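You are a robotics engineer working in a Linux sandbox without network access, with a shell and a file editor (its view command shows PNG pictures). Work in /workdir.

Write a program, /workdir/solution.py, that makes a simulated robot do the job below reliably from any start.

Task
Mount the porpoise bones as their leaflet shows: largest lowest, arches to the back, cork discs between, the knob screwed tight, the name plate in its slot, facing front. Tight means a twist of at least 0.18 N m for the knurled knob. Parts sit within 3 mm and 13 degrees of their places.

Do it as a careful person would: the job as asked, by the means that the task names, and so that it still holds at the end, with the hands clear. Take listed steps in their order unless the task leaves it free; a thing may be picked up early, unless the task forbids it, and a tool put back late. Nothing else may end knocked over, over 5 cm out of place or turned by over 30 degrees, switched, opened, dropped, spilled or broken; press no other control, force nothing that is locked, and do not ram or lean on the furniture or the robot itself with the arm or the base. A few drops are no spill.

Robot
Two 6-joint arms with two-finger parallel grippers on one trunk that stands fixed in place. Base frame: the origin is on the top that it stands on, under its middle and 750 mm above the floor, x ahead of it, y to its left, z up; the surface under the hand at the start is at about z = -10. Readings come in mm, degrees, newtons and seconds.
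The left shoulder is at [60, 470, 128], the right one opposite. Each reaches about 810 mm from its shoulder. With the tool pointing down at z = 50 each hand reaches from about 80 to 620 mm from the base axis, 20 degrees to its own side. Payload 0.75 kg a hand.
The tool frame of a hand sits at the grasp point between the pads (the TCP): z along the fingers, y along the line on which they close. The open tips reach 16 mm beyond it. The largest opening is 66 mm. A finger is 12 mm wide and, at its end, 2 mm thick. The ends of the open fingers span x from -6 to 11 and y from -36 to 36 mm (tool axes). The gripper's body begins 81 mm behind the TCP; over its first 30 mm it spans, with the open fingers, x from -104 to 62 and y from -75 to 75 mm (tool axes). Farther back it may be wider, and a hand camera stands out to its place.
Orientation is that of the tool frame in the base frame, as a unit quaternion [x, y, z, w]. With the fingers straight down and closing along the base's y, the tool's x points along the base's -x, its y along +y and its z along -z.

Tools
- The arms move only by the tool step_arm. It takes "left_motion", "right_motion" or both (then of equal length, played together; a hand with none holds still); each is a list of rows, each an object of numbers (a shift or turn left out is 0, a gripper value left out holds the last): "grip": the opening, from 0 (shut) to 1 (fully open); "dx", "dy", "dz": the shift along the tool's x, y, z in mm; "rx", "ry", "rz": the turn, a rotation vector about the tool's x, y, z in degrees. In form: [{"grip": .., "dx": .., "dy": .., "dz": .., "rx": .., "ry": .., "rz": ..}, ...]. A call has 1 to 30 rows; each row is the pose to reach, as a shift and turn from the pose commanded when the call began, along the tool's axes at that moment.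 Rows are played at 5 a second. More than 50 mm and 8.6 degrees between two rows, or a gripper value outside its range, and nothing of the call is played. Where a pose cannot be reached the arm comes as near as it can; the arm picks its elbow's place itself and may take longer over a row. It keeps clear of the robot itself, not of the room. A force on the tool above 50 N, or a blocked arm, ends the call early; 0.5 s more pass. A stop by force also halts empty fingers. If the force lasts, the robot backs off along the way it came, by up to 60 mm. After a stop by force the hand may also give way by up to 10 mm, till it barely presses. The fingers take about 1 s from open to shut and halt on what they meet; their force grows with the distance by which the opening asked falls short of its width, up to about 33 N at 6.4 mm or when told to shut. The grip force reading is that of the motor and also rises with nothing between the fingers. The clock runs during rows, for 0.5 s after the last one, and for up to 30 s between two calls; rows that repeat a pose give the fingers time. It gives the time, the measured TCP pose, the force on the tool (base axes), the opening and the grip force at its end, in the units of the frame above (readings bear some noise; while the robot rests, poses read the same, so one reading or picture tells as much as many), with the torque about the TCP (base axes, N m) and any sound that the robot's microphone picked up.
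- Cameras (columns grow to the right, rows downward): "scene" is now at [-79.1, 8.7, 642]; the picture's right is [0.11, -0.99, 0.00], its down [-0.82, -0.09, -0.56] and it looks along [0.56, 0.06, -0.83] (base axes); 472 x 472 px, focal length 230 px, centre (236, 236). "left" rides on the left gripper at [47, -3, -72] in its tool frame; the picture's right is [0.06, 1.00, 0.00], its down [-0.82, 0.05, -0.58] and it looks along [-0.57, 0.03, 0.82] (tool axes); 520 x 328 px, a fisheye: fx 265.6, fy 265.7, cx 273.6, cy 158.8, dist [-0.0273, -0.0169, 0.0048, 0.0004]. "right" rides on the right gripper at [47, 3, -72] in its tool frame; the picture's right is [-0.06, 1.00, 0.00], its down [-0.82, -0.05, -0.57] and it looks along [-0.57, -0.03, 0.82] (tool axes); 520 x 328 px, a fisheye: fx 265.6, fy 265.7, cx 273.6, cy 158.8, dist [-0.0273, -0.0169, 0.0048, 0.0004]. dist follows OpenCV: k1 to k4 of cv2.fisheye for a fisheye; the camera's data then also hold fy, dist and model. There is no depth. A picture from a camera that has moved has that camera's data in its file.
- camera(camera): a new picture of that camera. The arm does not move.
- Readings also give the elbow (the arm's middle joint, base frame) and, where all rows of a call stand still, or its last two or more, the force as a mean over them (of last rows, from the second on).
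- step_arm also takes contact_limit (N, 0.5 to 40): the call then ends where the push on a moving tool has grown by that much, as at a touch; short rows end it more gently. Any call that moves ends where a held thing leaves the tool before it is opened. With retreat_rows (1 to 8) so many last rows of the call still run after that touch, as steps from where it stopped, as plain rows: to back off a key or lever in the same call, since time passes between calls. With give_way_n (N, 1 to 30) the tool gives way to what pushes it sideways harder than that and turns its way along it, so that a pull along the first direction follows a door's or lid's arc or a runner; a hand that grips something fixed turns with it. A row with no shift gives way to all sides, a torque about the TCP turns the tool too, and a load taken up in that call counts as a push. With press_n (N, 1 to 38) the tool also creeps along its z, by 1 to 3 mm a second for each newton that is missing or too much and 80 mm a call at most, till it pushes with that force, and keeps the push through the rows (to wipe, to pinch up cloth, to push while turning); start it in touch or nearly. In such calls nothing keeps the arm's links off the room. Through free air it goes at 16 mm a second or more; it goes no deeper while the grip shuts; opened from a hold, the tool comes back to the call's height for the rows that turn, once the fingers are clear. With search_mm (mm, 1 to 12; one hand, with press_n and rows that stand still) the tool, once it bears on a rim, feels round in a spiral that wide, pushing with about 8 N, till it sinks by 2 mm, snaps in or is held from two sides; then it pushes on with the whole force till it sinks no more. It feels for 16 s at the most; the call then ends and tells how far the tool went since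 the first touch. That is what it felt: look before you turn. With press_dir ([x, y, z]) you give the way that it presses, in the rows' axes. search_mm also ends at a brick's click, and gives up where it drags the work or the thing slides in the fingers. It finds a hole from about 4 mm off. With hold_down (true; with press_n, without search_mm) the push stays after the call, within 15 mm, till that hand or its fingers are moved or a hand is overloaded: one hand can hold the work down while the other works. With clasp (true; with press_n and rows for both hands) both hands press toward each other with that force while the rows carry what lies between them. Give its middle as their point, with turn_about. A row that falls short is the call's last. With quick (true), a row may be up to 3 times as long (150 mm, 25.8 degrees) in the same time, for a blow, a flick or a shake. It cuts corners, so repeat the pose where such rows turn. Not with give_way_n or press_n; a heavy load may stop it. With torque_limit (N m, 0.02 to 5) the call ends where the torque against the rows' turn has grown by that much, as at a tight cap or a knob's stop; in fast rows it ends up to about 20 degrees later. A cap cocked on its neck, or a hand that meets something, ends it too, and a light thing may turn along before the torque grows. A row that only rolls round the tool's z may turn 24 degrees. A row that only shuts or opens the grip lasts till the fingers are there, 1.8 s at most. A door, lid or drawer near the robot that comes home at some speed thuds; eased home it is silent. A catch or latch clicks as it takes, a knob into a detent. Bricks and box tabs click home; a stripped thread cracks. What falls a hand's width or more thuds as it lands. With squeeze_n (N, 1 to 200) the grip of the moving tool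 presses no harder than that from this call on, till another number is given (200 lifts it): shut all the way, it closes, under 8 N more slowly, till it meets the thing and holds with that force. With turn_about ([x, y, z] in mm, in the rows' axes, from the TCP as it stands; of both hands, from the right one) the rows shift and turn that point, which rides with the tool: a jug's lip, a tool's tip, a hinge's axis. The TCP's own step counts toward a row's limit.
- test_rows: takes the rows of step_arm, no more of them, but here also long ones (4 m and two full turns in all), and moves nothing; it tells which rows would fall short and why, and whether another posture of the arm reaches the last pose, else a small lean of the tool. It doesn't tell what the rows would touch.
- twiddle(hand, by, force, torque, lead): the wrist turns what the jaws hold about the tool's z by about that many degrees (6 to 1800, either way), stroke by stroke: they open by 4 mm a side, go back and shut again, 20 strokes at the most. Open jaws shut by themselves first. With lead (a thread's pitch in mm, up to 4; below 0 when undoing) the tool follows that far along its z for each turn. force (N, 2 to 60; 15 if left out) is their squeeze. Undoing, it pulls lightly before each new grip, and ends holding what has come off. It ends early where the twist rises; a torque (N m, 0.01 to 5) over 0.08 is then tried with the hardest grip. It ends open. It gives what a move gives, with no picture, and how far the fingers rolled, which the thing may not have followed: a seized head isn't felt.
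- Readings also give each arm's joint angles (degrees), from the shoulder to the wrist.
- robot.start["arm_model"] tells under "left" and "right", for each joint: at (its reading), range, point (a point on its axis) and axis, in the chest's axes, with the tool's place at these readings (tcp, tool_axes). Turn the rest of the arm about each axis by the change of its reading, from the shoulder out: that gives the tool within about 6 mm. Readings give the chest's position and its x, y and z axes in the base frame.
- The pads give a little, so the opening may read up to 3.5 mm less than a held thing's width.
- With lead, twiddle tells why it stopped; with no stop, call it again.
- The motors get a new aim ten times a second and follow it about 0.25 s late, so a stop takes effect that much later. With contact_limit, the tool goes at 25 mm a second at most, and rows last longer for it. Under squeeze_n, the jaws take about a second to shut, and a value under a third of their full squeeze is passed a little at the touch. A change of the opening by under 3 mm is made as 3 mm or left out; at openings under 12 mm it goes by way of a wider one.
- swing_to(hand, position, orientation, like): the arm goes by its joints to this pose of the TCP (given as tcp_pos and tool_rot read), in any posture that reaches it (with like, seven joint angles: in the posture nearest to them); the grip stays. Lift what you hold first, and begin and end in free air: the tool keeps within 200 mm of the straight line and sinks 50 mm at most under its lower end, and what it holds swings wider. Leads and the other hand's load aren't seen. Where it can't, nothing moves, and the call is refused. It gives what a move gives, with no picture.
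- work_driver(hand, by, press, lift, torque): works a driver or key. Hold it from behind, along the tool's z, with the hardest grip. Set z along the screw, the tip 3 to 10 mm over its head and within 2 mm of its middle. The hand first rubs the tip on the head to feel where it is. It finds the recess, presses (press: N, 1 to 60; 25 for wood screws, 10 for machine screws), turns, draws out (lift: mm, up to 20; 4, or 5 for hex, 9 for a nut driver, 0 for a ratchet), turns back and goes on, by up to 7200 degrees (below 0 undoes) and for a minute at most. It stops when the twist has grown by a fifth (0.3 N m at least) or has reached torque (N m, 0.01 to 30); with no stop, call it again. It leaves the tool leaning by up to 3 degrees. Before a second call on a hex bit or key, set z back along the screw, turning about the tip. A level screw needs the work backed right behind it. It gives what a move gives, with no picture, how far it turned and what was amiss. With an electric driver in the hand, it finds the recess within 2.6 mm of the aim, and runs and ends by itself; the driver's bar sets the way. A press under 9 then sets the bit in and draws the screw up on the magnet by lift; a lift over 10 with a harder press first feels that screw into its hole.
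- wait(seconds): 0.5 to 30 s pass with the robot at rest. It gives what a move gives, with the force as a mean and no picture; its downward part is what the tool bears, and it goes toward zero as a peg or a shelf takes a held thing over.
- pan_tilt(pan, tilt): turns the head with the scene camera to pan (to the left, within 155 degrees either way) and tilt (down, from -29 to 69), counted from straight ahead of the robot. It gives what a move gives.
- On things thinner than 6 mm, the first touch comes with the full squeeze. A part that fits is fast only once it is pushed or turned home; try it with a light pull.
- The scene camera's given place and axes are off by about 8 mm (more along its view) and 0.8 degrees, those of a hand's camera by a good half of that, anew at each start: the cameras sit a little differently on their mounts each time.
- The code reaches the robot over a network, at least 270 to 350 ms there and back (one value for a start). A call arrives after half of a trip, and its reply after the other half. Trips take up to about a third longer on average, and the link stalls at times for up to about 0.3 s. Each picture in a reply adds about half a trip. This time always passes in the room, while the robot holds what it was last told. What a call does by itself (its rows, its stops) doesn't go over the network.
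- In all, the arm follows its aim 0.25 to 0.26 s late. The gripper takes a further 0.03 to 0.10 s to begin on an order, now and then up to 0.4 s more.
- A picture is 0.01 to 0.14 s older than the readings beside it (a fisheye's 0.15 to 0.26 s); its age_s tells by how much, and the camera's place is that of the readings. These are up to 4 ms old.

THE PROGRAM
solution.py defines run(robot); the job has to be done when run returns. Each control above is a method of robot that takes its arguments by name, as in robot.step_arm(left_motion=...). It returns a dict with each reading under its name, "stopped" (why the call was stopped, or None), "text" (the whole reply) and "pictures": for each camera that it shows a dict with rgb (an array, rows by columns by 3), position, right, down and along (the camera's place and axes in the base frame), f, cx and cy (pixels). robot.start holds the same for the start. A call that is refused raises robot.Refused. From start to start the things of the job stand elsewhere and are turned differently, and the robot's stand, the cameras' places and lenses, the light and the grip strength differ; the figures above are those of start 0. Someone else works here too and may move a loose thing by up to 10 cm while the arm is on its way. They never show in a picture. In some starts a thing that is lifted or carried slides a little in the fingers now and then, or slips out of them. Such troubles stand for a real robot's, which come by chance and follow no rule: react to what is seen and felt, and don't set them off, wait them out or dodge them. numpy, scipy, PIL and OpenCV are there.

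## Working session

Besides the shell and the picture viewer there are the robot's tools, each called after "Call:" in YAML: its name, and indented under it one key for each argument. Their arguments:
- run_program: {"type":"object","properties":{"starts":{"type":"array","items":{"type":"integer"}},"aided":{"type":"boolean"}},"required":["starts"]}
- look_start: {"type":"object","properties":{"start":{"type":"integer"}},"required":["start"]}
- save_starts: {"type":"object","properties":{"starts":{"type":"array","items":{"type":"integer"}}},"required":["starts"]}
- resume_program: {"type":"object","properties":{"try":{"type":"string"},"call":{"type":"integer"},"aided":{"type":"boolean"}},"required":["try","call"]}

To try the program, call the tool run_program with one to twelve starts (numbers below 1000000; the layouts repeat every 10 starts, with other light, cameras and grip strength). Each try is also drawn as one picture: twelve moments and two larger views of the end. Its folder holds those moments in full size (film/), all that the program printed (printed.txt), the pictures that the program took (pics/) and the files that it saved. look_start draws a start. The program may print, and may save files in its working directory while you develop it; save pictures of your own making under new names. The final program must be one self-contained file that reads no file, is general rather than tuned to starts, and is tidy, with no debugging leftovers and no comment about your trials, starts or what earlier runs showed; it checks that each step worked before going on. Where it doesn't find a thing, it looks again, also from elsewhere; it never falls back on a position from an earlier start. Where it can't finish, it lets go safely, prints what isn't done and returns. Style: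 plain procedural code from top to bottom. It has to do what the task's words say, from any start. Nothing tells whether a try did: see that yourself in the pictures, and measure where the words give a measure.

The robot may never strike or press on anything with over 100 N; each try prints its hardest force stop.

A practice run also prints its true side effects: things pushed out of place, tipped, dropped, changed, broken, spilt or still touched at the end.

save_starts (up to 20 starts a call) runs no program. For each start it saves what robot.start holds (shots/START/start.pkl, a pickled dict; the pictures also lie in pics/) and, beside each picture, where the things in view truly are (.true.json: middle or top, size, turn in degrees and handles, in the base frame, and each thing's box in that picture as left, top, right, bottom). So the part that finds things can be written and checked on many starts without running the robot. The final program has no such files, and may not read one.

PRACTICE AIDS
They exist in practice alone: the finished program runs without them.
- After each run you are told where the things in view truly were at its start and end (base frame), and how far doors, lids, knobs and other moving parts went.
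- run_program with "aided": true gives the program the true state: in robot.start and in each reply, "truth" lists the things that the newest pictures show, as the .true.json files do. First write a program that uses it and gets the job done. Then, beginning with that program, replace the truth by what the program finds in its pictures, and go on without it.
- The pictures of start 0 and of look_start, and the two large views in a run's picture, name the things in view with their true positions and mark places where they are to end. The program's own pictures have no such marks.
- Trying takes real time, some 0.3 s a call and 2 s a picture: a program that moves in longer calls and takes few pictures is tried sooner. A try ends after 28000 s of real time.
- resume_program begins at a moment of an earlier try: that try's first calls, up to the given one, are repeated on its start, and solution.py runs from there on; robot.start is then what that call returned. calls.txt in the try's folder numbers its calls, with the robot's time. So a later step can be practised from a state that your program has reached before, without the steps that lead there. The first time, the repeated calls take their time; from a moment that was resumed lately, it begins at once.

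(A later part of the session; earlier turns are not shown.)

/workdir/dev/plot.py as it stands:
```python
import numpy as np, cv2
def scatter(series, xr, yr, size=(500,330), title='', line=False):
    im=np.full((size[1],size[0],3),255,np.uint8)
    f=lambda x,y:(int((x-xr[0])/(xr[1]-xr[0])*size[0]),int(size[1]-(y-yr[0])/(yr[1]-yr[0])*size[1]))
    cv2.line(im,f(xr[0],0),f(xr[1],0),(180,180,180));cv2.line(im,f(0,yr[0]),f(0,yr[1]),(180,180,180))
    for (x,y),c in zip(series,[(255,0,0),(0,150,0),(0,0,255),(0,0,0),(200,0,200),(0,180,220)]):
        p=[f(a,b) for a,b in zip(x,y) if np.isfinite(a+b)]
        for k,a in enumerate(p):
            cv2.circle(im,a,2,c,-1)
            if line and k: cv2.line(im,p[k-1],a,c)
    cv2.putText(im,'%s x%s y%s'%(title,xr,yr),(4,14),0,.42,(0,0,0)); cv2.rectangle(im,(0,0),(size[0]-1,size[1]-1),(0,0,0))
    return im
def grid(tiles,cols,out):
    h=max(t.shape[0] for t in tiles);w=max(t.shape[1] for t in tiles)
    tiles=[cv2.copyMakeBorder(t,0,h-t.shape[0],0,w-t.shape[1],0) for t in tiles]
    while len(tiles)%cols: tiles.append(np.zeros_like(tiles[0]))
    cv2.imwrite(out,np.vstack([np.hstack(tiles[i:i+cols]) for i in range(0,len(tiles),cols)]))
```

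```bash
cd /workdir/dev/parts && cat 65_things* 70_pick* ../x3.py ../x4.py ../harness.py ../b.sh
```

```text
# ---------------------------------------------------------------- the things of the job

def new_thing(name, placed, points, **more):
    thing = {"name": name, "pose": placed, "points": points, **more}
    world["things"].append(thing)
    return thing


def new_stand(placed, scale):
    block = grid(np.linspace(-62, 52, 15), np.linspace(-60, 60, 15), [0])
    foot = np.vstack([grid([-66, 56], np.linspace(-63, 63, 15), [-12]), grid(np.linspace(-66, 56, 15), [-63, 63], [-12])])
    holder = grid([-58, -50, -42], np.linspace(-41, 41, 12), [SLOT_TOP])
    rod = np.vstack([grid([-3.8, 3.8], [-3.8, 3.8], np.arange(12, ROD_TIP - 14, 4)),
                     ring(2, ROD_TIP - 6, 4), ring(2, ROD_TIP, 4), ring(13, COLLAR_TOP, 12)])
    return new_thing("stand", placed, scale * np.vstack([block, foot, holder, rod]), shape=stand_edges,
                     sizes=np.array([scale, COLLAR_TOP * scale]))


def new_bone(placed, scale, rank):
    radius, height, span, spine = bone_sizes(scale, rank)
    wings = grid(np.array([-1, 0, 1]) * (7 - 0.47 * rank) * scale + 1,
                 np.linspace(radius, span, 8)[:, None] * [-1, 1], [8 * scale - height])
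    back = grid(np.linspace(radius + 9, spine, 8), [0], scale * (0.82 * rank - np.array([10.2, 20.4])))
    arch = np.linspace([radius - 1, 8, 0], [radius + 11, 1, 0], 4) + UP * scale * (0.82 * rank - 13)
    points = [ring(radius, z) for z in (0, -height / 2, -height)] + [wings, back, arch, arch * [1, -1, 1]]
    return new_thing(f"bone {rank + 1}", placed, np.vstack(points), kind="bone", shape=bone_edges,
                     sizes=np.array([scale, rank]), width=2 * radius, height=height, depth=11 - 0.5 * rank)


def new_disc(placed, scale, number):
    return new_thing(f"cork disc {number}", placed, scale * np.vstack([ring(12.15, 0), ring(12.15, -4.8)]), kind="disc",
                     shape=disc_edges, sizes=np.array([scale]), width=24.3 * scale, height=4.8 * scale,
                     depth=4.8 * scale + 2.5)


def new_knob(placed, scale):
    points = np.vstack([ring(12.13, 0), ring(12.13, -13.7), ring(7.5, -20, 12)])
    return new_thing("knob", placed, scale * points, kind="knob", shape=knob_edges, sizes=np.array([scale]),
                     width=24.3 * scale, height=20 * scale, depth=13 * scale)


def new_plate(placed, scale):
    return new_thing("name plate", placed, scale * grid([-2, 2], np.linspace(-32.8, 32.8, 12), [0, -13, -27]),
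                     kind="plate", shape=plate_edges, sizes=np.array([scale, 8 * scale]), width=4 * scale,
                     height=27 * scale, depth=14 * scale)


def levelled(t):
    return pose(t[:3, 3], UP * heading(t[:3, 0]))


def tilt_of(t):
    return math.degrees(math.acos(min(1.0, t[2, 2])))


def looseness(thing, shift, tilt, turn):
    """The spread for a fit; a round thing shows no turn about its axis."""
    return [shift] * 3 + [tilt, tilt, turn * (thing.get("kind") not in ("disc", "knob"))]


def measure(thing, views, shift, tilt, turn, enough=0.55):
    """Correct a lying thing's pose from the pictures; False if they do not show it there."""
    shape, sizes = thing["shape"], thing["sizes"]
    placed, _, share = fit(shape, thing["pose"], sizes, looseness(thing, shift, tilt, turn), views,
                           search=int(np.clip(4 * shift, 4, 14)))
    if tilt and tilt_of(placed) < 2.6:
        placed, _, share = fit(shape, levelled(placed), sizes, looseness(thing, 0.7, 0, 1), views, search=4)
    debug("measure", thing["name"], len(views), gap(thing["pose"], placed), share, views=views, placed=placed, thing=thing)
    if share >= enough:
        thing["pose"] = placed
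    return share >= enough


def measure_held(hand, view, shift=0.3, tilt=0.3):
    """Correct the place of the held thing between the fingers; False if it does not show there."""
    arm = arms[hand]
    thing, view["any edge"] = arm["held"], 0.4
    near, far = (fit(thing["shape"], thing["in hand"], thing["sizes"], looseness(thing, *spread), [view],
                     [arm["mount"]], search) for spread, search in (((shift, tilt, tilt), 4), ((2.5, 6, 5), 14)))
    placed, _, share = far if far[2] > near[2] + 0.1 else near
    debug("held", thing["name"], gap(thing["in hand"], placed), near[2], far[2], gap(thing["in hand"], far[0]), views=[view], placed=tool_pose(hand, view["q"]) @ placed, thing=thing)
    if share > 0.5:
        thing["in hand"] = placed
    return share > 0.5


def measure_stand(views, shift=1.5, turn=1.5):
    """Follow the stand on the board, with all that it carries; False if it does not show there."""
    stand = world["stand"]
    placed, _, share = fit(stand_edges, stand["pose"], stand["sizes"], [shift, shift, 0, 0, 0, turn], views,
                           search=int(np.clip(5 * shift, 4, 14)))
    debug("stand", gap(stand["pose"], placed), share, views=views, placed=placed, thing=stand)
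    if share > 0.4:
        for thing in world["mounted"]:
            thing["pose"] = placed @ inv(stand["pose"]) @ thing["pose"]
        stand["pose"] = placed
    return share > 0.4


def is_free(hand, goal, opening, margin, points):
    """Whether the hand can stand at the goal with that much room round it."""
    q = posture(hand, goal)
    return q is not None and path_room(hand, q[None], points, opening)[0] >= margin


def peek(hand, point, stances):
    """A picture of the point from the first stance (heading, pitch, distance) that is free, else None."""
    points = obstacles()
    for yaw, pitch, distance in stances:
        goal = tool_at(point, yaw, pitch) @ pose((0.25 * distance, 0, -distance))
        if is_free(hand, goal, arms[hand]["width"], 12, points):
            travel(hand, goal)
            return look(hand)
    return None


def natural(hand, point):
    """The heading at which the arm reaches a point most easily."""
    return heading(point - arms[hand]["point"][0])


def on_rod(top, yaw=0.0):
    """The pose of a part on the rod with its top face at that height over the stand's block."""
    return world["stand"]["pose"] @ pose(UP * top, UP * yaw)


def tip_height():
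    return ROD_TIP * world["stand"]["sizes"][0]


def study_stand(hand):
    """Measure the stand closely, from low down and from by the rod's tip."""
    stand, side = world["stand"], SIDE[hand]
    yaw, views = heading(stand["pose"][:3, 0]), []
    for height, turn, pitch, distance in ((10, 20, 25, 110), (10, 80, 30, 110), (tip_height() - 20, 80, 30, 60),
                                          (tip_height() - 20, 25, 30, 60)):
        views.append(peek(hand, on_rod(height)[:3, 3], [(yaw - side * (turn + more), pitch, distance + far)
                                                        for far in (0, 30) for more in (0, 15, -15, 30, -30)]))
    return [view for view in views if view]

# ---------------------------------------------------------------- taking a part

def grasp_of(part, yaw, pitch, along=0.0):
    """The tool's pose in the part's axes, with the fingers' lowest corner at the part's grip depth."""
    x = 3 + 0.075 * np.clip(pitch, -30, 30)
    below = 4 * math.cos(math.radians(pitch)) + (5.5 - abs(x - 3)) * abs(math.sin(math.radians(pitch)))
    return tool_at((0, along, below - part["depth"]), yaw, pitch) @ pose((-x, 0, -12))


def backed(tool, distance):
    return tool @ pose((0, 0, -distance))


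def strain(hand, tool):
    """How awkward a tool pose is for the arm; infinite where it cannot be reached."""
    q = posture(hand, tool)
    if q is None:
        return np.inf
    return (q[3] / 45) ** 2 + (max(0, 35 - q[4]) / 8) ** 2 + (max(0, 45 - q[2]) / 10) ** 2 + (q[5] / 120) ** 2


def taking_cost(hand, part, grasp, points):
    tool = part["pose"] @ grasp
    cost = strain(hand, tool) + strain(hand, backed(tool, 45)) + strain(hand, raised(tool, 40))
    if cost < np.inf:
        free = min(min(room(t, part["width"] + gap_, points) for gap_ in (0, 16)) for t in (tool, backed(tool, 20)))
        clear = is_free(hand, backed(tool, 45), part["width"] + 16, 8, points)
        cost += max(0, 6 - free) ** 2 if free > 1.5 and clear else np.inf
    return cost / 3


def release_height(hand, part, grasp, yaw):
    """How far down the rod the hand can take the part: the height of the part's top."""
    points, top = obstacles(part), world["stand"]["sizes"][1] + part["height"] + max(0, part["depth"] - part["height"] + 1.5)
    while top < tip_height():
        tool = on_rod(top, yaw) @ grasp
        if posture(hand, tool) is not None and room(tool, part["width"] + 10, points[points[:, 2] > tool[2, 3]]) > 4:
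            break
        top += 2
    return top


def threading_cost(hand, part, grasp, yaw):
    cost = sum(strain(hand, on_rod(tip_height() + part["height"] + more, yaw) @ grasp) for more in (25, -30)) / 2
    if cost < np.inf:
        low = release_height(hand, part, grasp, yaw)
        cost += ((low - world["stand"]["sizes"][1] - part["height"]) / 12) ** 2 + strain(hand, on_rod(low, yaw) @ grasp) / 2
    return cost


def best_plan(part):
    """The hand, the grasp and the part's turn on the rod that suit best; None if there is no way."""
    points, plans = obstacles(part), []
    for hand in HANDS:
        easy = wrap(natural(hand, on_rod(0)[:3, 3]) - heading(on_rod(0)[:3, 0]))
        for pitch in (30, 35, 40, 22, 15):
            for yaw in (45, 135, -45, -135) if part["kind"] == "bone" else range(0, 360, 15):
                grasp, turn = grasp_of(part, yaw, pitch), 0 if part["kind"] == "bone" else easy - yaw
                cost = taking_cost(hand, part, grasp, points) + abs(pitch - 30) / 10
                if cost < np.inf:
                    plans.append((cost + threading_cost(hand, part, grasp, turn), hand, grasp, turn, yaw, pitch))
    best = min(plans, key=lambda plan: plan[0], default=[np.inf])
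    debug("plan", part["name"], best[:2], best[3:])
    return best[1:4] if best[0] < 40 else None


def take(hand, part, grasp, squeeze):
    """Look at the part closely, grip it and lift it."""
    arm, place = arms[hand], part["pose"][:3, 3]
    set_opening(hand, min(FULL_OPENING, part["width"] + 24))
    yaw = heading((part["pose"] @ grasp)[:3, 1]) - 90
    views = [peek(hand, place, [(yaw + turn, pitch, 60) for pitch in (0, 10, 20) for turn in (0, 25, -25)])]
    travel(hand, backed(part["pose"] @ grasp, 45))
    views = [view for view in views if view] + [look(hand)]
    if not measure(part, views, 3, 4, 5):
        raise Trouble(f"the {part['name']} is not where it was")
    set_opening(hand, part["width"] + 16)
    settle(hand, backed(part["pose"] @ grasp, 16), 1.5)
    if not measure(part, views + [look(hand)], 1, 1, 1):
        raise Trouble(f"the {part['name']} is not where it was")
    slide(hand, part["pose"] @ grasp)
    settle(hand, part["pose"] @ grasp, 0.8)
    part["in hand"] = inv(tool_pose(hand)) @ part["pose"]
    debug("before closing", gap(inv(grasp), part["in hand"]))
    width = set_opening(hand, 0, squeeze)
    debug("width", width, part["width"])
    if abs(width - part["width"] + 1) > 4:
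        raise Trouble(f"the fingers missed the {part['name']}")
    part["in hand"][1, 3] = 0
    part["pose"], arm["held"] = None, part
    if not measure_held(hand, look(hand), 0.7, 0.7):
        raise Trouble(f"the {part['name']} is not in the fingers")
    slide(hand, raised(tool_pose(hand), 35))
    if not measure_held(hand, look(hand)):
        raise Trouble(f"the {part['name']} is not in the fingers")


def let_go(hand):
    """Open the fingers and draw back."""
    arm = arms[hand]
    part, arm["held"] = arm["held"], None
    part["pose"] = tool_pose(hand) @ part["in hand"]
    set_opening(hand, part["width"] + 12)
    slide(hand, backed(tool_pose(hand), 30))


# ---------------------------------------------------------------- threading a part on the rod

def thread(hand, part, turn):
    def tool_for(top):
        return on_rod(top, turn) @ inv(part["in hand"])

    over = tip_height() + part["height"]
    travel(hand, tool_for(over + 20))
    view = look(hand)
    if not measure_held(hand, view):
        raise Trouble(f"the {part['name']} is not in the fingers")
    measure_stand([view], 0.5, 0)
    settle(hand, tool_for(over + 3))
    low = release_height(hand, part, inv(part["in hand"]), turn)
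    stops = [over - depth for depth in (6, 13, 20, 28, 40, 60, 85, 115) if over - depth > low + 4] + [low]
    for top in stops:
        short = slide(hand, tool_for(top), 6 if top > over - 30 else 10)
        debug("  down", round(over - top), gap(tool_for(top), tool_pose(hand)))
        if short[2] < -7:
            break
    debug("low", views=[look(hand)], placed=tool_pose(hand) @ part["in hand"], thing=part)
    let_go(hand)
    stand = world["stand"]
    stand["sizes"][1] += part["height"]
    part["pose"] = on_rod(stand["sizes"][1], turn)
    world["mounted"].append(part)
    views = [look(hand)]
    yaw = heading(tool_pose(hand)[:3, 1]) - 90
    views.append(peek(hand, on_rod(0.4 * stand["sizes"][1])[:3, 3], [(yaw + turn, pitch, 110 + far) for far in (0, 30) for pitch in (30, 40) for turn in (0, 15, -15)]))
    views = [view for view in views if view]
    measure_stand(views)
    for view in views:
        view["any edge"] = 0.4
    seat = part["pose"]
    placed, _, share = fit(part["shape"], seat, part["sizes"], [0.3, 0.3, 2, 0, 0, 3 * (part["kind"] == "bone")], views)
    debug("seat", gap(seat, placed), share, views=views, placed=placed, thing=part)
SURVEY = [(150, 330, 270, 0, -10), (280, 330, 260, 10, -10), (400, 350, 285, 80, 0), (300, 200, 275, 20, 0),
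          (230, 90, 275, 0, 0), (140, 140, 275, 20, -5), (180, 160, 280, 100, 10), (220, 120, 290, 70, 35),
          (280, 80, 300, 45, 35), (210, 40, 290, 10, 15), (200, 280, 280, 45, 20), (200, 250, 230, 60, 50),
          (160, 230, 220, -20, 25), (160, 260, 130, 10, 30), (190, 280, 130, 45, 35), (280, 300, 130, 80, 30),
          (250, 280, 130, 120, 0), (250, 280, 130, 50, 0), (250, 280, 130, -20, 0), (160, 260, 200, 0, -15)]
NAMES=['largest','second largest','third largest','third smallest','second smallest','smallest']
def setup(robot):
    begin(robot)
    seen = {}
    def keep(reply):
        for t in reply.get("truth", []):
            seen[(t["name"], round(t["centre"][1]/20))] = t
    keep(robot.start)
    views = []
    for hand in HANDS:
        follow(hand, [arms[hand]["q"] + [0, -6, 0, 0, 0, 0], posture(hand, home(hand))], 32)
        rest_here(hand)
    keep(robot.camera(camera="scene"))
    for hand in HANDS:
        s = SIDE[hand]
        for x, y, z, yaw, pitch in SURVEY:
            g = tool_at((x, s*y, z), -s*yaw, pitch)
            if posture(hand, g) is None: continue
            travel(hand, g); views.append(look(hand))
        travel(hand, home(hand))
    LOG["survey"] = views
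    spread = np.tile([1.5]*3+[2.5]*3+[5]*3+[.7]*3, 2)
    x, share = calibrate(views, matched_rays(views), np.zeros(24), spread, np.zeros(24), (25,15,10,7,5,3,2,1.4,1,.7,.5,.5,.5))
    debug("calib", x, share)
    T = list(seen.values()); LOG["truth"] = T
    get = lambda w: [t for t in T if w in t["name"]]
    top = lambda t: pose(t["centre"][:2] + [t["foot_top_z"][1]], (0, 0, t["yaw"] + 90))
    t = get("stand")[0]; s = t["size"][2] / 199
    P = top(t) @ pose((5*s, 0, -ROD_TIP*s))
    stand = world["stand"] = new_stand(P, s)
    measure(stand, views, 4, 0.1, 1.5)
    world["floor"] = stand["pose"][2, 3] + BOARD_TOP * s
    shift = stand["pose"][:3, 3] - P[:3, 3]
    t = get("leaflet")[0]; sx, sy, sz = t["size"]
    pts = grid([0], np.linspace(-sx/2,sx/2,30), np.linspace(0,sz,20)); pts[:,0] = -sy/2*(1-pts[:,2]/sz)
    new_thing("leaflet", top(t) @ pose((0, 0, -sz)), pts)
    bones = []
    for k in range(6):
        t = [t for t in T if t["name"] == NAMES[k] + " vertebra"][0]
        bones.append(new_bone(pose(shift) @ top(t) @ pose((-(t["size"][1]/2 - (20-1.5*k)*s), 0, -0.6*t["tilt"])), s, k))
    discs = [new_disc(pose(shift) @ top(t), s, k + 1) for k, t in enumerate(sorted(get("disc"), key=lambda t: t["centre"][1]))]
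    knob = new_knob(pose(shift) @ top(get("knob")[0]), s); plate = new_plate(pose(shift) @ top(get("plate")[0]), s)
    for thing in bones + discs + [knob, plate]:
        measure(thing, views, 4, 5 if thing["kind"] == "bone" else 0.1, 4)
    new_thing("rail", discs[2]["pose"].copy(), s * grid([-5.5, 5.5], np.arange(-125, 126, 4), [-4.8]))
    new_thing("holder", plate["pose"].copy(), s * grid([-8, 8], np.arange(-41, 42, 4), [-19]))
    close = []
    for hand in HANDS:
        close += study_stand(hand); travel(hand, home(hand))
    placed, sizes, share = fit(stand_edges, stand["pose"], stand["sizes"], [1,1,1,.2,.2,.5,.01], close + views, search=4)
    debug("stand", gap(stand["pose"], placed), sizes[0] / s * 100, share)
    stand["pose"] = placed
    return bones, discs, knob, plate

def run(robot):
    bones, discs, knob, plate = setup(robot)
    order = [bones[0]] + [p for pair in zip(discs, bones[1:]) for p in pair]
    for part in order:
        plan = best_plan(part)
        if plan is None:
            print("no plan", part["name"]); continue
        hand, grasp, turn = plan
        for other in HANDS:
            if other != hand and np.linalg.norm(gap(tool_pose(other), home(other))[:3]) > 30: travel(other, home(other))
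        try:
            take(hand, part, grasp, 10)
            thread(hand, part, turn)
        except Trouble as e:
            print(part["name"], e); debug("TROUBLE", e)
            if arms[hand]["held"]: return
    for hand in HANDS: travel(hand, home(hand))
def run(robot):
    restore(robot, "/workdir/runs/015_start10/state584.pkl")
    knob = [t for t in world["things"] if t["name"] == "knob"][0]
    hand, pitch = "right", 20
    s = knob["sizes"][0]
    easy = natural(hand, on_rod(0)[:3, 3]) - heading(on_rod(0)[:3, 0])
    top = tip_height() + knob["height"] - 11
    tool_for = lambda top, more=0: on_rod(top) @ grasp_of(knob, easy + more, pitch)
    def tr(r):
        return [(t["name"][:4], t["yaw"], t["foot_top_z"][0]) for t in r.get("truth", []) if "knob" in t["name"] or "stand" in t["name"] or t["name"].startswith("smallest")]
    for stroke in range(26):
        slide(hand, tool_for(top, 45), 30)
        settle(hand, tool_for(top, 45), 1.0)
        checkpoint("stroke")
        set_opening(hand, 0, 10)
        slide(hand, tool_for(top - 0.5, -45), 25)
        r = LOG["replies"][-1][2]
        debug(" turn", gap(tool_for(top, -45), tool_pose(hand)), r["right_torque"], tr(r), [l for l in r["text"].split("\n") if "sound" in l or "hear" in l])
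        set_opening(hand, knob["width"] + 8)
        top -= 0.18
        if r["right_torque"][2] > 0.16: break
    arms[hand]["held"] = None
    slide(hand, backed(tool_pose(hand), 40))
    robot.camera(camera="scene")

class Counted:
    def __init__(self, robot):
        self.robot, self.start, self.Refused = robot, robot.start, robot.Refused
        LOG["replies"] = []
    def __getattr__(self, name):
        def call(**kw):
            LOG["calls"] = LOG.get("calls", 0) + 1
            reply = getattr(self.robot, name)(**kw)
            LOG["replies"].append((LOG["calls"], name, {k: v for k, v in reply.items() if k != "pictures"}))
            return reply
        return call

inner_run = run
def run(robot):
    import traceback
    try:
        inner_run(Counted(robot))
    except Exception:
        print(traceback.format_exc()[-700:]); debug(traceback.format_exc())
    for e in LOG["events"]:
        for v in e["views"]:
            v.pop("smooth", None); v.pop("clear", None)
    for v in LOG.get("survey", []):
        v.pop("smooth", None); v.pop("clear", None)
    LOG["arms"] = {h: {k: v for k, v in arms[h].items() if k != "held"} for h in HANDS}
    open("log.txt", "w").write("\n".join(LOG["lines"]) + "\n")
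    pickle.dump(LOG, open("log.pkl", "wb"))
#!/bin/sh
# build the practice program: parts, optional experiment, harness
cd /workdir && cat dev/parts/*.py $1 dev/harness.py > solution.py && python -c "import ast;ast.parse(open('solution.py').read())"
```

```bash
cd /workdir/dev && cat lib.py show.py mos1.py; ls -la ../runs/* | head -150; ls ../v ../pics ../shots/0 ../shots/0/*
```

```text
import glob,pickle,json,sys,time,os
_src=''.join(open(f).read() for f in sorted(glob.glob('/workdir/dev/parts/*.py')))
open('/workdir/dev/_all.py','w').write(_src)
exec(compile(_src,'/workdir/dev/_all.py','exec'))
np.set_printoptions(precision=2,suppress=True,linewidth=200)
from plot import scatter, grid as tiles
class Fake: pass
def truth(st):
    return json.load(open('/workdir/shots/%d/pics/000_scene.true.json'%st))['things']
def load_log(f):
    D=pickle.load(open(f,'rb')); r=Fake(); r.start=D['start']; begin(r)
    V=[]
    for e in D['log']:
        note(e['reply']); r.camera=lambda camera,e=e:{'pictures':{camera:e['pic']}}
        v=look(e['hand']); v['tag']=e.get('tag'); V.append(v)
    return V
SPREAD=np.tile([1.5]*3+[2.5]*3+[5]*3+[.7]*3,2)
def full_calib(V):
    M=matched_rays(V)
    return calibrate(V,M,np.zeros(24),SPREAD,np.zeros(24),(25,15,10,7,5,3,2,1.4,1,.7,.5,.5,.5))
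def load2(f, recal=True):
    D=pickle.load(open(f,'rb')); r=Fake(); r.start=D['start']; begin(r); V=D['views']
    x=D['x']
    if recal:
        if os.path.exists(f+'.x.npy'): x=np.load(f+'.x.npy')
        else:
            setx(x); W=[v for v in V if v['tag']=='survey']+[v for v in V if v['tag'] not in('survey','opening')][::3]
            x=calibrate(W,matched_rays(W),np.zeros(24),SPREAD,x,(2,1,.7,.5,.5,.5))[0]; np.save(f+'.x.npy',x); print((x-D['x']).reshape(2,12))
    setx(x)
    return V,D['truth']
def setx(x):
    for hand,v in zip(HANDS,x.reshape(2,12)):
        arm=arms[hand]; arm['offset'],arm['mount']=v[:6].copy(),pose(v[6:9])@arm['told mount']@pose(turn=v[9:])
def proj(v,P): return pixels(v,apply(inv(camera_of(v)),P))
def zoom(v,centre,size,scale,pts=(),gamma=.8,cam=None):
    """upright crop round a world point; pts = list of (world points, bgr)"""
    cam=camera_of(v) if cam is None else cam
    pr=lambda P: pixels(v,apply(inv(cam),P))
    c=pr(centre); w,h=size
    A=np.array([[-scale,0,w/2+scale*c[0]],[0,-scale,h/2+scale*c[1]]])
    im=cv2.warpAffine((255*(v['rgb'][...,::-1]/255)**gamma).astype(np.uint8),A,(w,h),flags=cv2.INTER_CUBIC)
    for P,col in pts:
        for p in (pr(P) if np.shape(P)[-1]==3 else np.array(P)).reshape(-1,2)@A[:,:2].T+A[:,2]:
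            if np.isfinite(p).all() and abs(p).max()<5000: cv2.circle(im,(int(p[0]*4),int(p[1]*4)),4,col,-1,cv2.LINE_AA,2)
    return im
def top_of(t): return np.array(t['centre'][:2]+[t['foot_top_z'][1]],float)
def ortho(v,origin,ex,ey,size,k,tick=5,gamma=.8,raw=False):
    w,h=size
    X,Y=np.meshgrid((np.arange(w)-w/2)/k,(h/2-np.arange(h))/k)
    P=origin+X[...,None]*ex+Y[...,None]*ey
    im=sample(v['rgb'],proj(v,P),cv2.INTER_CUBIC)[...,::-1]
    if raw: return im
    return ticks((255*(im/255)**gamma).astype(np.uint8),k,tick)
def ticks(im,k,tick):
    im=np.ascontiguousarray(im); h,w=im.shape[:2]
    for i in range(-40,41):
        for j in range(-40,41):
            x,y=int(round(w/2+i*tick*k)),int(round(h/2-j*tick*k))
            if 0<=x<w and 0<=y<h: cv2.circle(im,(x,y),1,(0,0,255) if i==0 or j==0 else (255,80,0),-1)
    return im
NAMES=['largest','second largest','third largest','third smallest','second smallest','smallest']
def bone_truth(T,k):
    t=[t for t in T if t['name']==NAMES[k]+' vertebra'][0]
    s=t['size'][0]/(120-14*k); R=(20-1.5*k)*s
    c=top_of(t)-flat(t['yaw']+90)*(t['size'][1]/2-R)
    return t,pose(c,(0,0,t['yaw']+90)),s
def views_of(V,t): return [v for v in V if v['tag']==t['name']+str(t['centre'])]
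def overlay(shape,P,sz,v,size=(390,300),scale=2,cam=None,centre=None):
    cam=camera_of(v) if cam is None else cam
    e,m,l,ln=edge_places(shape,P,sz,v,cam)
    ok=(e[:,9]>0)&(sample(clear_part(v),m[None],cv2.INTER_NEAREST)[0]>0)
    return zoom(v,apply(P,(0,0,-5) if centre is None else centre),size,scale,[(m[ok],(0,0,255))],cam=cam)
def load3(d):
    L=pickle.load(open(d+'/log.pkl','rb'))
    if 'arms' in L:
        arms.update(L['arms']); arms['left']['held']=arms['right']['held']=None
        world.update({"things": [], "mounted": [], "floor": 0.0, "fixed points": robot_points()}); return L
    r=Fake(); r.start=L['start']; begin(r)
    for h in HANDS: arms[h]['offset'],arms[h]['mount']=L['calib'][h]
    return L
def masked(v):
    w=dict(v); m=clear_part(v); e=cv2.morphologyEx(m,cv2.MORPH_GRADIENT,np.ones((2,2),np.uint8))>0
    w['rgb']=v['rgb'].copy(); w['rgb'][e]=(0,200,255); return w
def show(L,lines,out='v/m1.png',cols=4,size=(390,300),scale=1.7,last=True,stand=False):
    T=[]
    for e in L['events']:
        if e['line']+1 in lines:
            for v in (e['views'][-1:] if last else e['views'][-4:]):
                cam=camera_of(v); pts=[]
                for shape,P,sz,col in [(globals()[e['shape']],e['placed'],e['sizes'],(0,0,255))]+([(stand_edges,*e['stand'],(255,0,0))] if stand and e['stand'] else []):
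                    ed,m,l,ln=edge_places(shape,P,sz,v,cam); pts.append((m[ed[:,9]>0],col))
                im=zoom(masked(v),apply(e['placed'],(0,0,-8)),size,scale,pts)
                cv2.putText(im,'%d %s'%(e['line']+1,L['lines'][e['line']][:30]),(3,14),0,.45,(255,255,0),1); T.append(im)
    tiles(T,cols,out)
from lib import *
import argparse
a=argparse.ArgumentParser(); a.add_argument('d'); a.add_argument('lines'); a.add_argument('--all',action='store_true'); a.add_argument('--stand',action='store_true'); a.add_argument('--scale',type=float,default=1.7); a.add_argument('--cols',type=int,default=4); a.add_argument('--size',default='390x300'); a=a.parse_args()
lines=[]
for w in a.lines.split(','):
    p=[int(x) for x in w.split('-')]; lines+=range(p[0],p[-1]+1)
show(load3(glob.glob('runs/'+a.d+'*')[0]),lines,last=not a.all,stand=a.stand,scale=a.scale,cols=a.cols,size=tuple(int(x) for x in a.size.split('x')))
from cal3 import *
import json
O=pickle.load(open('dev/cal2.pkl','rb')); tiles=[]
for o in O[:6]:
    D,V=load(o['f']); st=int(o['f'].split('start')[1].split('/')[0])
    tr=json.load(open('shots/%d/pics/000_scene.true.json'%st))['things']
    z0=[t for t in tr if 'knob' in t['name']][0]['foot_top_z'][0]
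    xs=np.arange(620,40,-1.2); ys=np.arange(360,-460,-1.6*.75)
    P=np.stack(np.meshgrid(xs,ys,indexing='ij')+(np.full((len(xs),len(ys)),z0+11.),),-1)
    st_=[]
    for hand in HANDS:
        E=[(e,c) for e,c in zip(V,o['C0']) if e['hand']==hand]
        mx=np.percentile(np.array([e['pic']['rgb'].max(2) for e,c in E]),85,axis=0)
        mask=cv2.erode((mx>125).astype(np.uint8),np.ones((9,9),np.uint8))
        for e,c in E:
            Q=apply(inv(c),P); uv=project(e['pic'],Q).astype(np.float32)
            im=cv2.remap(e['pic']['rgb'],uv,None,cv2.INTER_LINEAR).astype(np.float32)
            ok=cv2.remap(mask,uv,None,cv2.INTER_NEAREST)>0
            d=P-c[:3,3]; ok&=(-d[...,2]/np.linalg.norm(d,axis=-1)>0.68)&(Q[...,2]>0)
            im[~ok]=np.nan; st_.append(im)
    import warnings; warnings.simplefilter('ignore')
    m=np.nan_to_num(np.nanmedian(np.array(st_),0)).astype(np.uint8)
    tiles.append(m)
cv2.imwrite('v/m1.png',np.vstack([np.hstack(tiles[i:i+2]) for i in range(0,6,2)])[...,::-1])
../runs/003_start0:
total 14936
drwxr-xr-x  2 agent agent    4096 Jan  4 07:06 .
drwxr-xr-x 25 agent agent    4096 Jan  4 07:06 ..
-rw-r--r--  1 agent agent  514486 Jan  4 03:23 b1.pkl
-rw-r--r--  1 agent agent  217090 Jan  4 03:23 b1.png
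-rw-r--r--  1 agent agent  514486 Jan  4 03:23 b2.pkl
-rw-r--r--  1 agent agent  210239 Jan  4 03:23 b2.png
-rw-r--r--  1 agent agent  514486 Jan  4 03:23 b3.pkl
-rw-r--r--  1 agent agent  223185 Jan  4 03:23 b3.png
-rw-r--r--  1 agent agent  514486 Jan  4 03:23 b4.pkl
-rw-r--r--  1 agent agent  233231 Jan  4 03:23 b4.png
-rw-r--r--  1 agent agent     803 Jan  1  1970 calls.txt
-rw-r--r--  1 agent agent  514486 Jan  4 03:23 disc.pkl
-rw-r--r--  1 agent agent  218895 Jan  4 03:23 disc.png
-rw-r--r--  1 agent agent  514486 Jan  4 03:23 disc2.pkl
-rw-r--r--  1 agent agent  239250 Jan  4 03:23 disc2.png
-rw-r--r--  1 agent agent 1361107 Jan  1  1970 film.png
-rw-r--r--  1 agent agent  514487 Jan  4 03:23 knob.pkl
-rw-r--r--  1 agent agent  232681 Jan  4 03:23 knob.png
-rw-r--r--  1 agent agent  514487 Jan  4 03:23 knob2.pkl
-rw-r--r--  1 agent agent  251806 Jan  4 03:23 knob2.png
-rw-r--r--  1 agent agent  514486 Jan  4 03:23 leaf1.pkl
-rw-r--r--  1 agent agent  259528 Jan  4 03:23 leaf1.png
-rw-r--r--  1 agent agent  514486 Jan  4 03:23 leaf2.pkl
-rw-r--r--  1 agent agent  250212 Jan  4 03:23 leaf2.png
-rw-r--r--  1 agent agent  514486 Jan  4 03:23 leaf3.pkl
-rw-r--r--  1 agent agent  245261 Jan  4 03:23 leaf3.png
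-rw-r--r--  1 agent agent  514486 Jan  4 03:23 plate.pkl
-rw-r--r--  1 agent agent  215806 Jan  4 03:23 plate.png
-rw-r--r--  1 agent agent  514486 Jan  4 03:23 plate2.pkl
-rw-r--r--  1 agent agent  234787 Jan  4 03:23 plate2.png
-rw-r--r--  1 agent agent    4571 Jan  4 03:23 printed.txt
-rw-r--r--  1 agent agent  514486 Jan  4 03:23 rod0.pkl
-rw-r--r--  1 agent agent  253170 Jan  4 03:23 rod0.png
-rw-r--r--  1 agent agent  514486 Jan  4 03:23 rod1.pkl
-rw-r--r--  1 agent agent  256506 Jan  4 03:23 rod1.png
-rw-r--r--  1 agent agent  514486 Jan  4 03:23 rod2.pkl
-rw-r--r--  1 agent agent  254609 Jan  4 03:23 rod2.png
-rw-r--r--  1 agent agent  671058 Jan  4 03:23 sc.pkl
-rw-r--r--  1 agent agent  400654 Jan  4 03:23 sc.png
-rw-r--r--  1 agent agent  514486 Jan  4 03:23 slot.pkl
-rw-r--r--  1 agent agent  222866 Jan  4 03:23 slot.png
-rw-r--r--  1 agent agent    4306 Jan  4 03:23 solution.py

../runs/004_start0:
total 10612
drwxr-xr-x  2 agent agent    4096 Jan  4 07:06 .
drwxr-xr-x 25 agent agent    4096 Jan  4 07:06 ..
-rw-r--r--  1 agent agent     457 Jan  1  1970 calls.txt
-rw-r--r--  1 agent agent 1203417 Jan  1  1970 film.png
-rw-r--r--  1 agent agent  512363 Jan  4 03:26 g0.pkl
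-rw-r--r--  1 agent agent  259849 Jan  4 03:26 g0.png
-rw-r--r--  1 agent agent  512363 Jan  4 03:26 g135.pkl
-rw-r--r--  1 agent agent  261328 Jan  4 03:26 g135.png
-rw-r--r--  1 agent agent  512363 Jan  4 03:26 g180.pkl
-rw-r--r--  1 agent agent  258592 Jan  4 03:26 g180.png
-rw-r--r--  1 agent agent  512363 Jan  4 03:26 g45.pkl
-rw-r--r--  1 agent agent  265904 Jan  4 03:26 g45.png
-rw-r--r--  1 agent agent  512363 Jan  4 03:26 g90.pkl
-rw-r--r--  1 agent agent  261775 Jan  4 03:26 g90.png
-rw-r--r--  1 agent agent  512363 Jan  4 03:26 h0.pkl
-rw-r--r--  1 agent agent  260455 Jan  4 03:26 h0.png
-rw-r--r--  1 agent agent  512363 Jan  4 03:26 h0near.pkl
-rw-r--r--  1 agent agent  260585 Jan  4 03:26 h0near.png
-rw-r--r--  1 agent agent  512363 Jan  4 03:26 h0near2.pkl
-rw-r--r--  1 agent agent  262961 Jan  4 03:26 h0near2.png
-rw-r--r--  1 agent agent  512363 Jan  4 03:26 h90.pkl
-rw-r--r--  1 agent agent  261440 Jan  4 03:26 h90.png
-rw-r--r--  1 agent agent  512363 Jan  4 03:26 hfront.pkl
-rw-r--r--  1 agent agent  260669 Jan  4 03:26 hfront.png
-rw-r--r--  1 agent agent  668935 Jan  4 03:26 hs.pkl
-rw-r--r--  1 agent agent  403218 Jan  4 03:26 hs.png
-rw-r--r--  1 agent agent    1551 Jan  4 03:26 printed.txt
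-rw-r--r--  1 agent agent  512364 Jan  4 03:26 shut.pkl
-rw-r--r--  1 agent agent  255689 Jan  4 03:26 shut.png
-rw-r--r--  1 agent agent    3087 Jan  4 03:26 solution.py

../runs/005_start0:
total 38520
drwxr-xr-x  2 agent agent     4096 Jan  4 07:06 .
drwxr-xr-x 25 agent agent     4096 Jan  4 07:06 ..
-rw-r--r--  1 agent agent     4209 Jan  1  1970 calls.txt
-rw-r--r--  1 agent agent  1277581 Jan  1  1970 film.png
-rw-r--r--  1 agent agent 38088367 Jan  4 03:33 log.pkl
-rw-r--r--  1 agent agent    30178 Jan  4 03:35 log.pkl.ba
-rw-r--r--  1 agent agent    16702 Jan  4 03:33 printed.txt
-rw-r--r--  1 agent agent     4599 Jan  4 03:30 solution.py

../runs/006_start0:
total 22372
drwxr-xr-x  2 agent agent    4096 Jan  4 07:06 .
drwxr-xr-x 25 agent agent    4096 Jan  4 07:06 ..
-rw-r--r--  1 agent agent    1145 Jan  1  1970 calls.txt
-rw-r--r--  1 agent agent 1381474 Jan  1  1970 film.png
-rw-r--r--  1 agent agent  512364 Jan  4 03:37 largest_a.pkl
-rw-r--r--  1 agent agent  238404 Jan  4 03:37 largest_a.png
-rw-r--r--  1 agent agent  512364 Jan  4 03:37 largest_b.pkl
-rw-r--r--  1 agent agent  231436 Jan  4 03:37 largest_b.png
-rw-r--r--  1 agent agent  512364 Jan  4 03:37 largest_c.pkl
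-rw-r--r--  1 agent agent  236171 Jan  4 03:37 largest_c.png
-rw-r--r--  1 agent agent  512364 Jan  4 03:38 largest_d.pkl
-rw-r--r--  1 agent agent  253516 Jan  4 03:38 largest_d.png
-rw-r--r--  1 agent agent  512364 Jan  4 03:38 largest_e.pkl
-rw-r--r--  1 agent agent  242271 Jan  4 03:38 largest_e.png
-rw-r--r--  1 agent agent  512363 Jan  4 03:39 p0.pkl
-rw-r--r--  1 agent agent  260869 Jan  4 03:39 p0.png
-rw-r--r--  1 agent agent  512364 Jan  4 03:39 p1.pkl
-rw-r--r--  1 agent agent  264567 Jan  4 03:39 p1.png
-rw-r--r--  1 agent agent  512363 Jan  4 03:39 p2.pkl
-rw-r--r--  1 agent agent  264760 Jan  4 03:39 p2.png
-rw-r--r--  1 agent agent  512363 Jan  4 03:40 p3.pkl
-rw-r--r--  1 agent agent  262477 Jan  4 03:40 p3.png
-rw-r--r--  1 agent agent    6634 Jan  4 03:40 printed.txt
-rw-r--r--  1 agent agent  512363 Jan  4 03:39 push20.pkl
-rw-r--r--  1 agent agent  265686 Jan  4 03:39 push20.png
-rw-r--r--  1 agent agent  512363 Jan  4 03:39 push24.pkl
-rw-r--r--  1 agent agent  262615 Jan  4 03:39 push24.png
-rw-r--r--  1 agent agent  512363 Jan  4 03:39 push28.pkl
-rw-r--r--  1 agent agent  265436 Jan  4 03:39 push28.png
-rw-r--r--  1 agent agent  512363 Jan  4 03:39 push32.pkl
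-rw-r--r--  1 agent agent  261003 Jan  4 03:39 push32.png
-rw-r--r--  1 agent agent  512363 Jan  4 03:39 push36.pkl
-rw-r--r--  1 agent agent  258795 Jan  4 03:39 push36.png
-rw-r--r--  1 agent agent  512363 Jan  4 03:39 push40.pkl
-rw-r--r--  1 agent agent  263692 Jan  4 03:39 push40.png
-rw-r--r--  1 agent agent  512363 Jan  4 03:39 push44.pkl
-rw-r--r--  1 agent agent  264151 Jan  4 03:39 push44.png
-rw-r--r--  1 agent agent  512363 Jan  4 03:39 push48.pkl
-rw-r--r--  1 agent agent  265859 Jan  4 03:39 push48.png
-rw-r--r--  1 agent agent  512363 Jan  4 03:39 push52.pkl
-rw-r--r--  1 agent agent  264788 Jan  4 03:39 push52.png
-rw-r--r--  1 agent agent  512364 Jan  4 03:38 second smallest_a.pkl
-rw-r--r--  1 agent agent  243930 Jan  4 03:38 second smallest_a.png
-rw-r--r--  1 agent agent  512364 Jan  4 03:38 second smallest_b.pkl
-rw-r--r--  1 agent agent  238905 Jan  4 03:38 second smallest_b.png
-rw-r--r--  1 agent agent  512364 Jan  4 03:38 second smallest_c.pkl
-rw-r--r--  1 agent agent  232020 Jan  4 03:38 second smallest_c.png
-rw-r--r--  1 agent agent  512364 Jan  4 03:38 second smallest_d.pkl
-rw-r--r--  1 agent agent  242083 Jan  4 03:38 second smallest_d.png
-rw-r--r--  1 agent agent  512364 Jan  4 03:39 second smallest_e.pkl
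-rw-r--r--  1 agent agent  244063 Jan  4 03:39 second smallest_e.png
-rw-r--r--  1 agent agent    4873 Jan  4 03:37 solution.py
-rw-r--r--  1 agent agent  512364 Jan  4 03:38 third smallest_a.pkl
-rw-r--r--  1 agent agent  228678 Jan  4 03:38 third smallest_a.png
-rw-r--r--  1 agent agent  512364 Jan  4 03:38 third smallest_b.pkl
-rw-r--r--  1 agent agent  230059 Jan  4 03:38 third smallest_b.png
-rw-r--r--  1 agent agent  512364 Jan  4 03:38 third smallest_c.pkl
-rw-r--r--  1 agent agent  224741 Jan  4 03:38 third smallest_c.png
-rw-r--r--  1 agent agent  512364 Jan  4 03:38 third smallest_d.pkl
../shots/0/start.pkl

../pics:

../shots/0:
pics
start.pkl

../shots/0/pics:
000_left.json
000_left.png
000_left.true.json
000_right.json
000_right.png
000_right.true.json
000_scene.json
000_scene.png
000_scene.true.json

../v:
a.png
all.png
b.png
c.png
m1.png
m2.png
mask.png
mask_left.png
mask_right.png
s0.png
```

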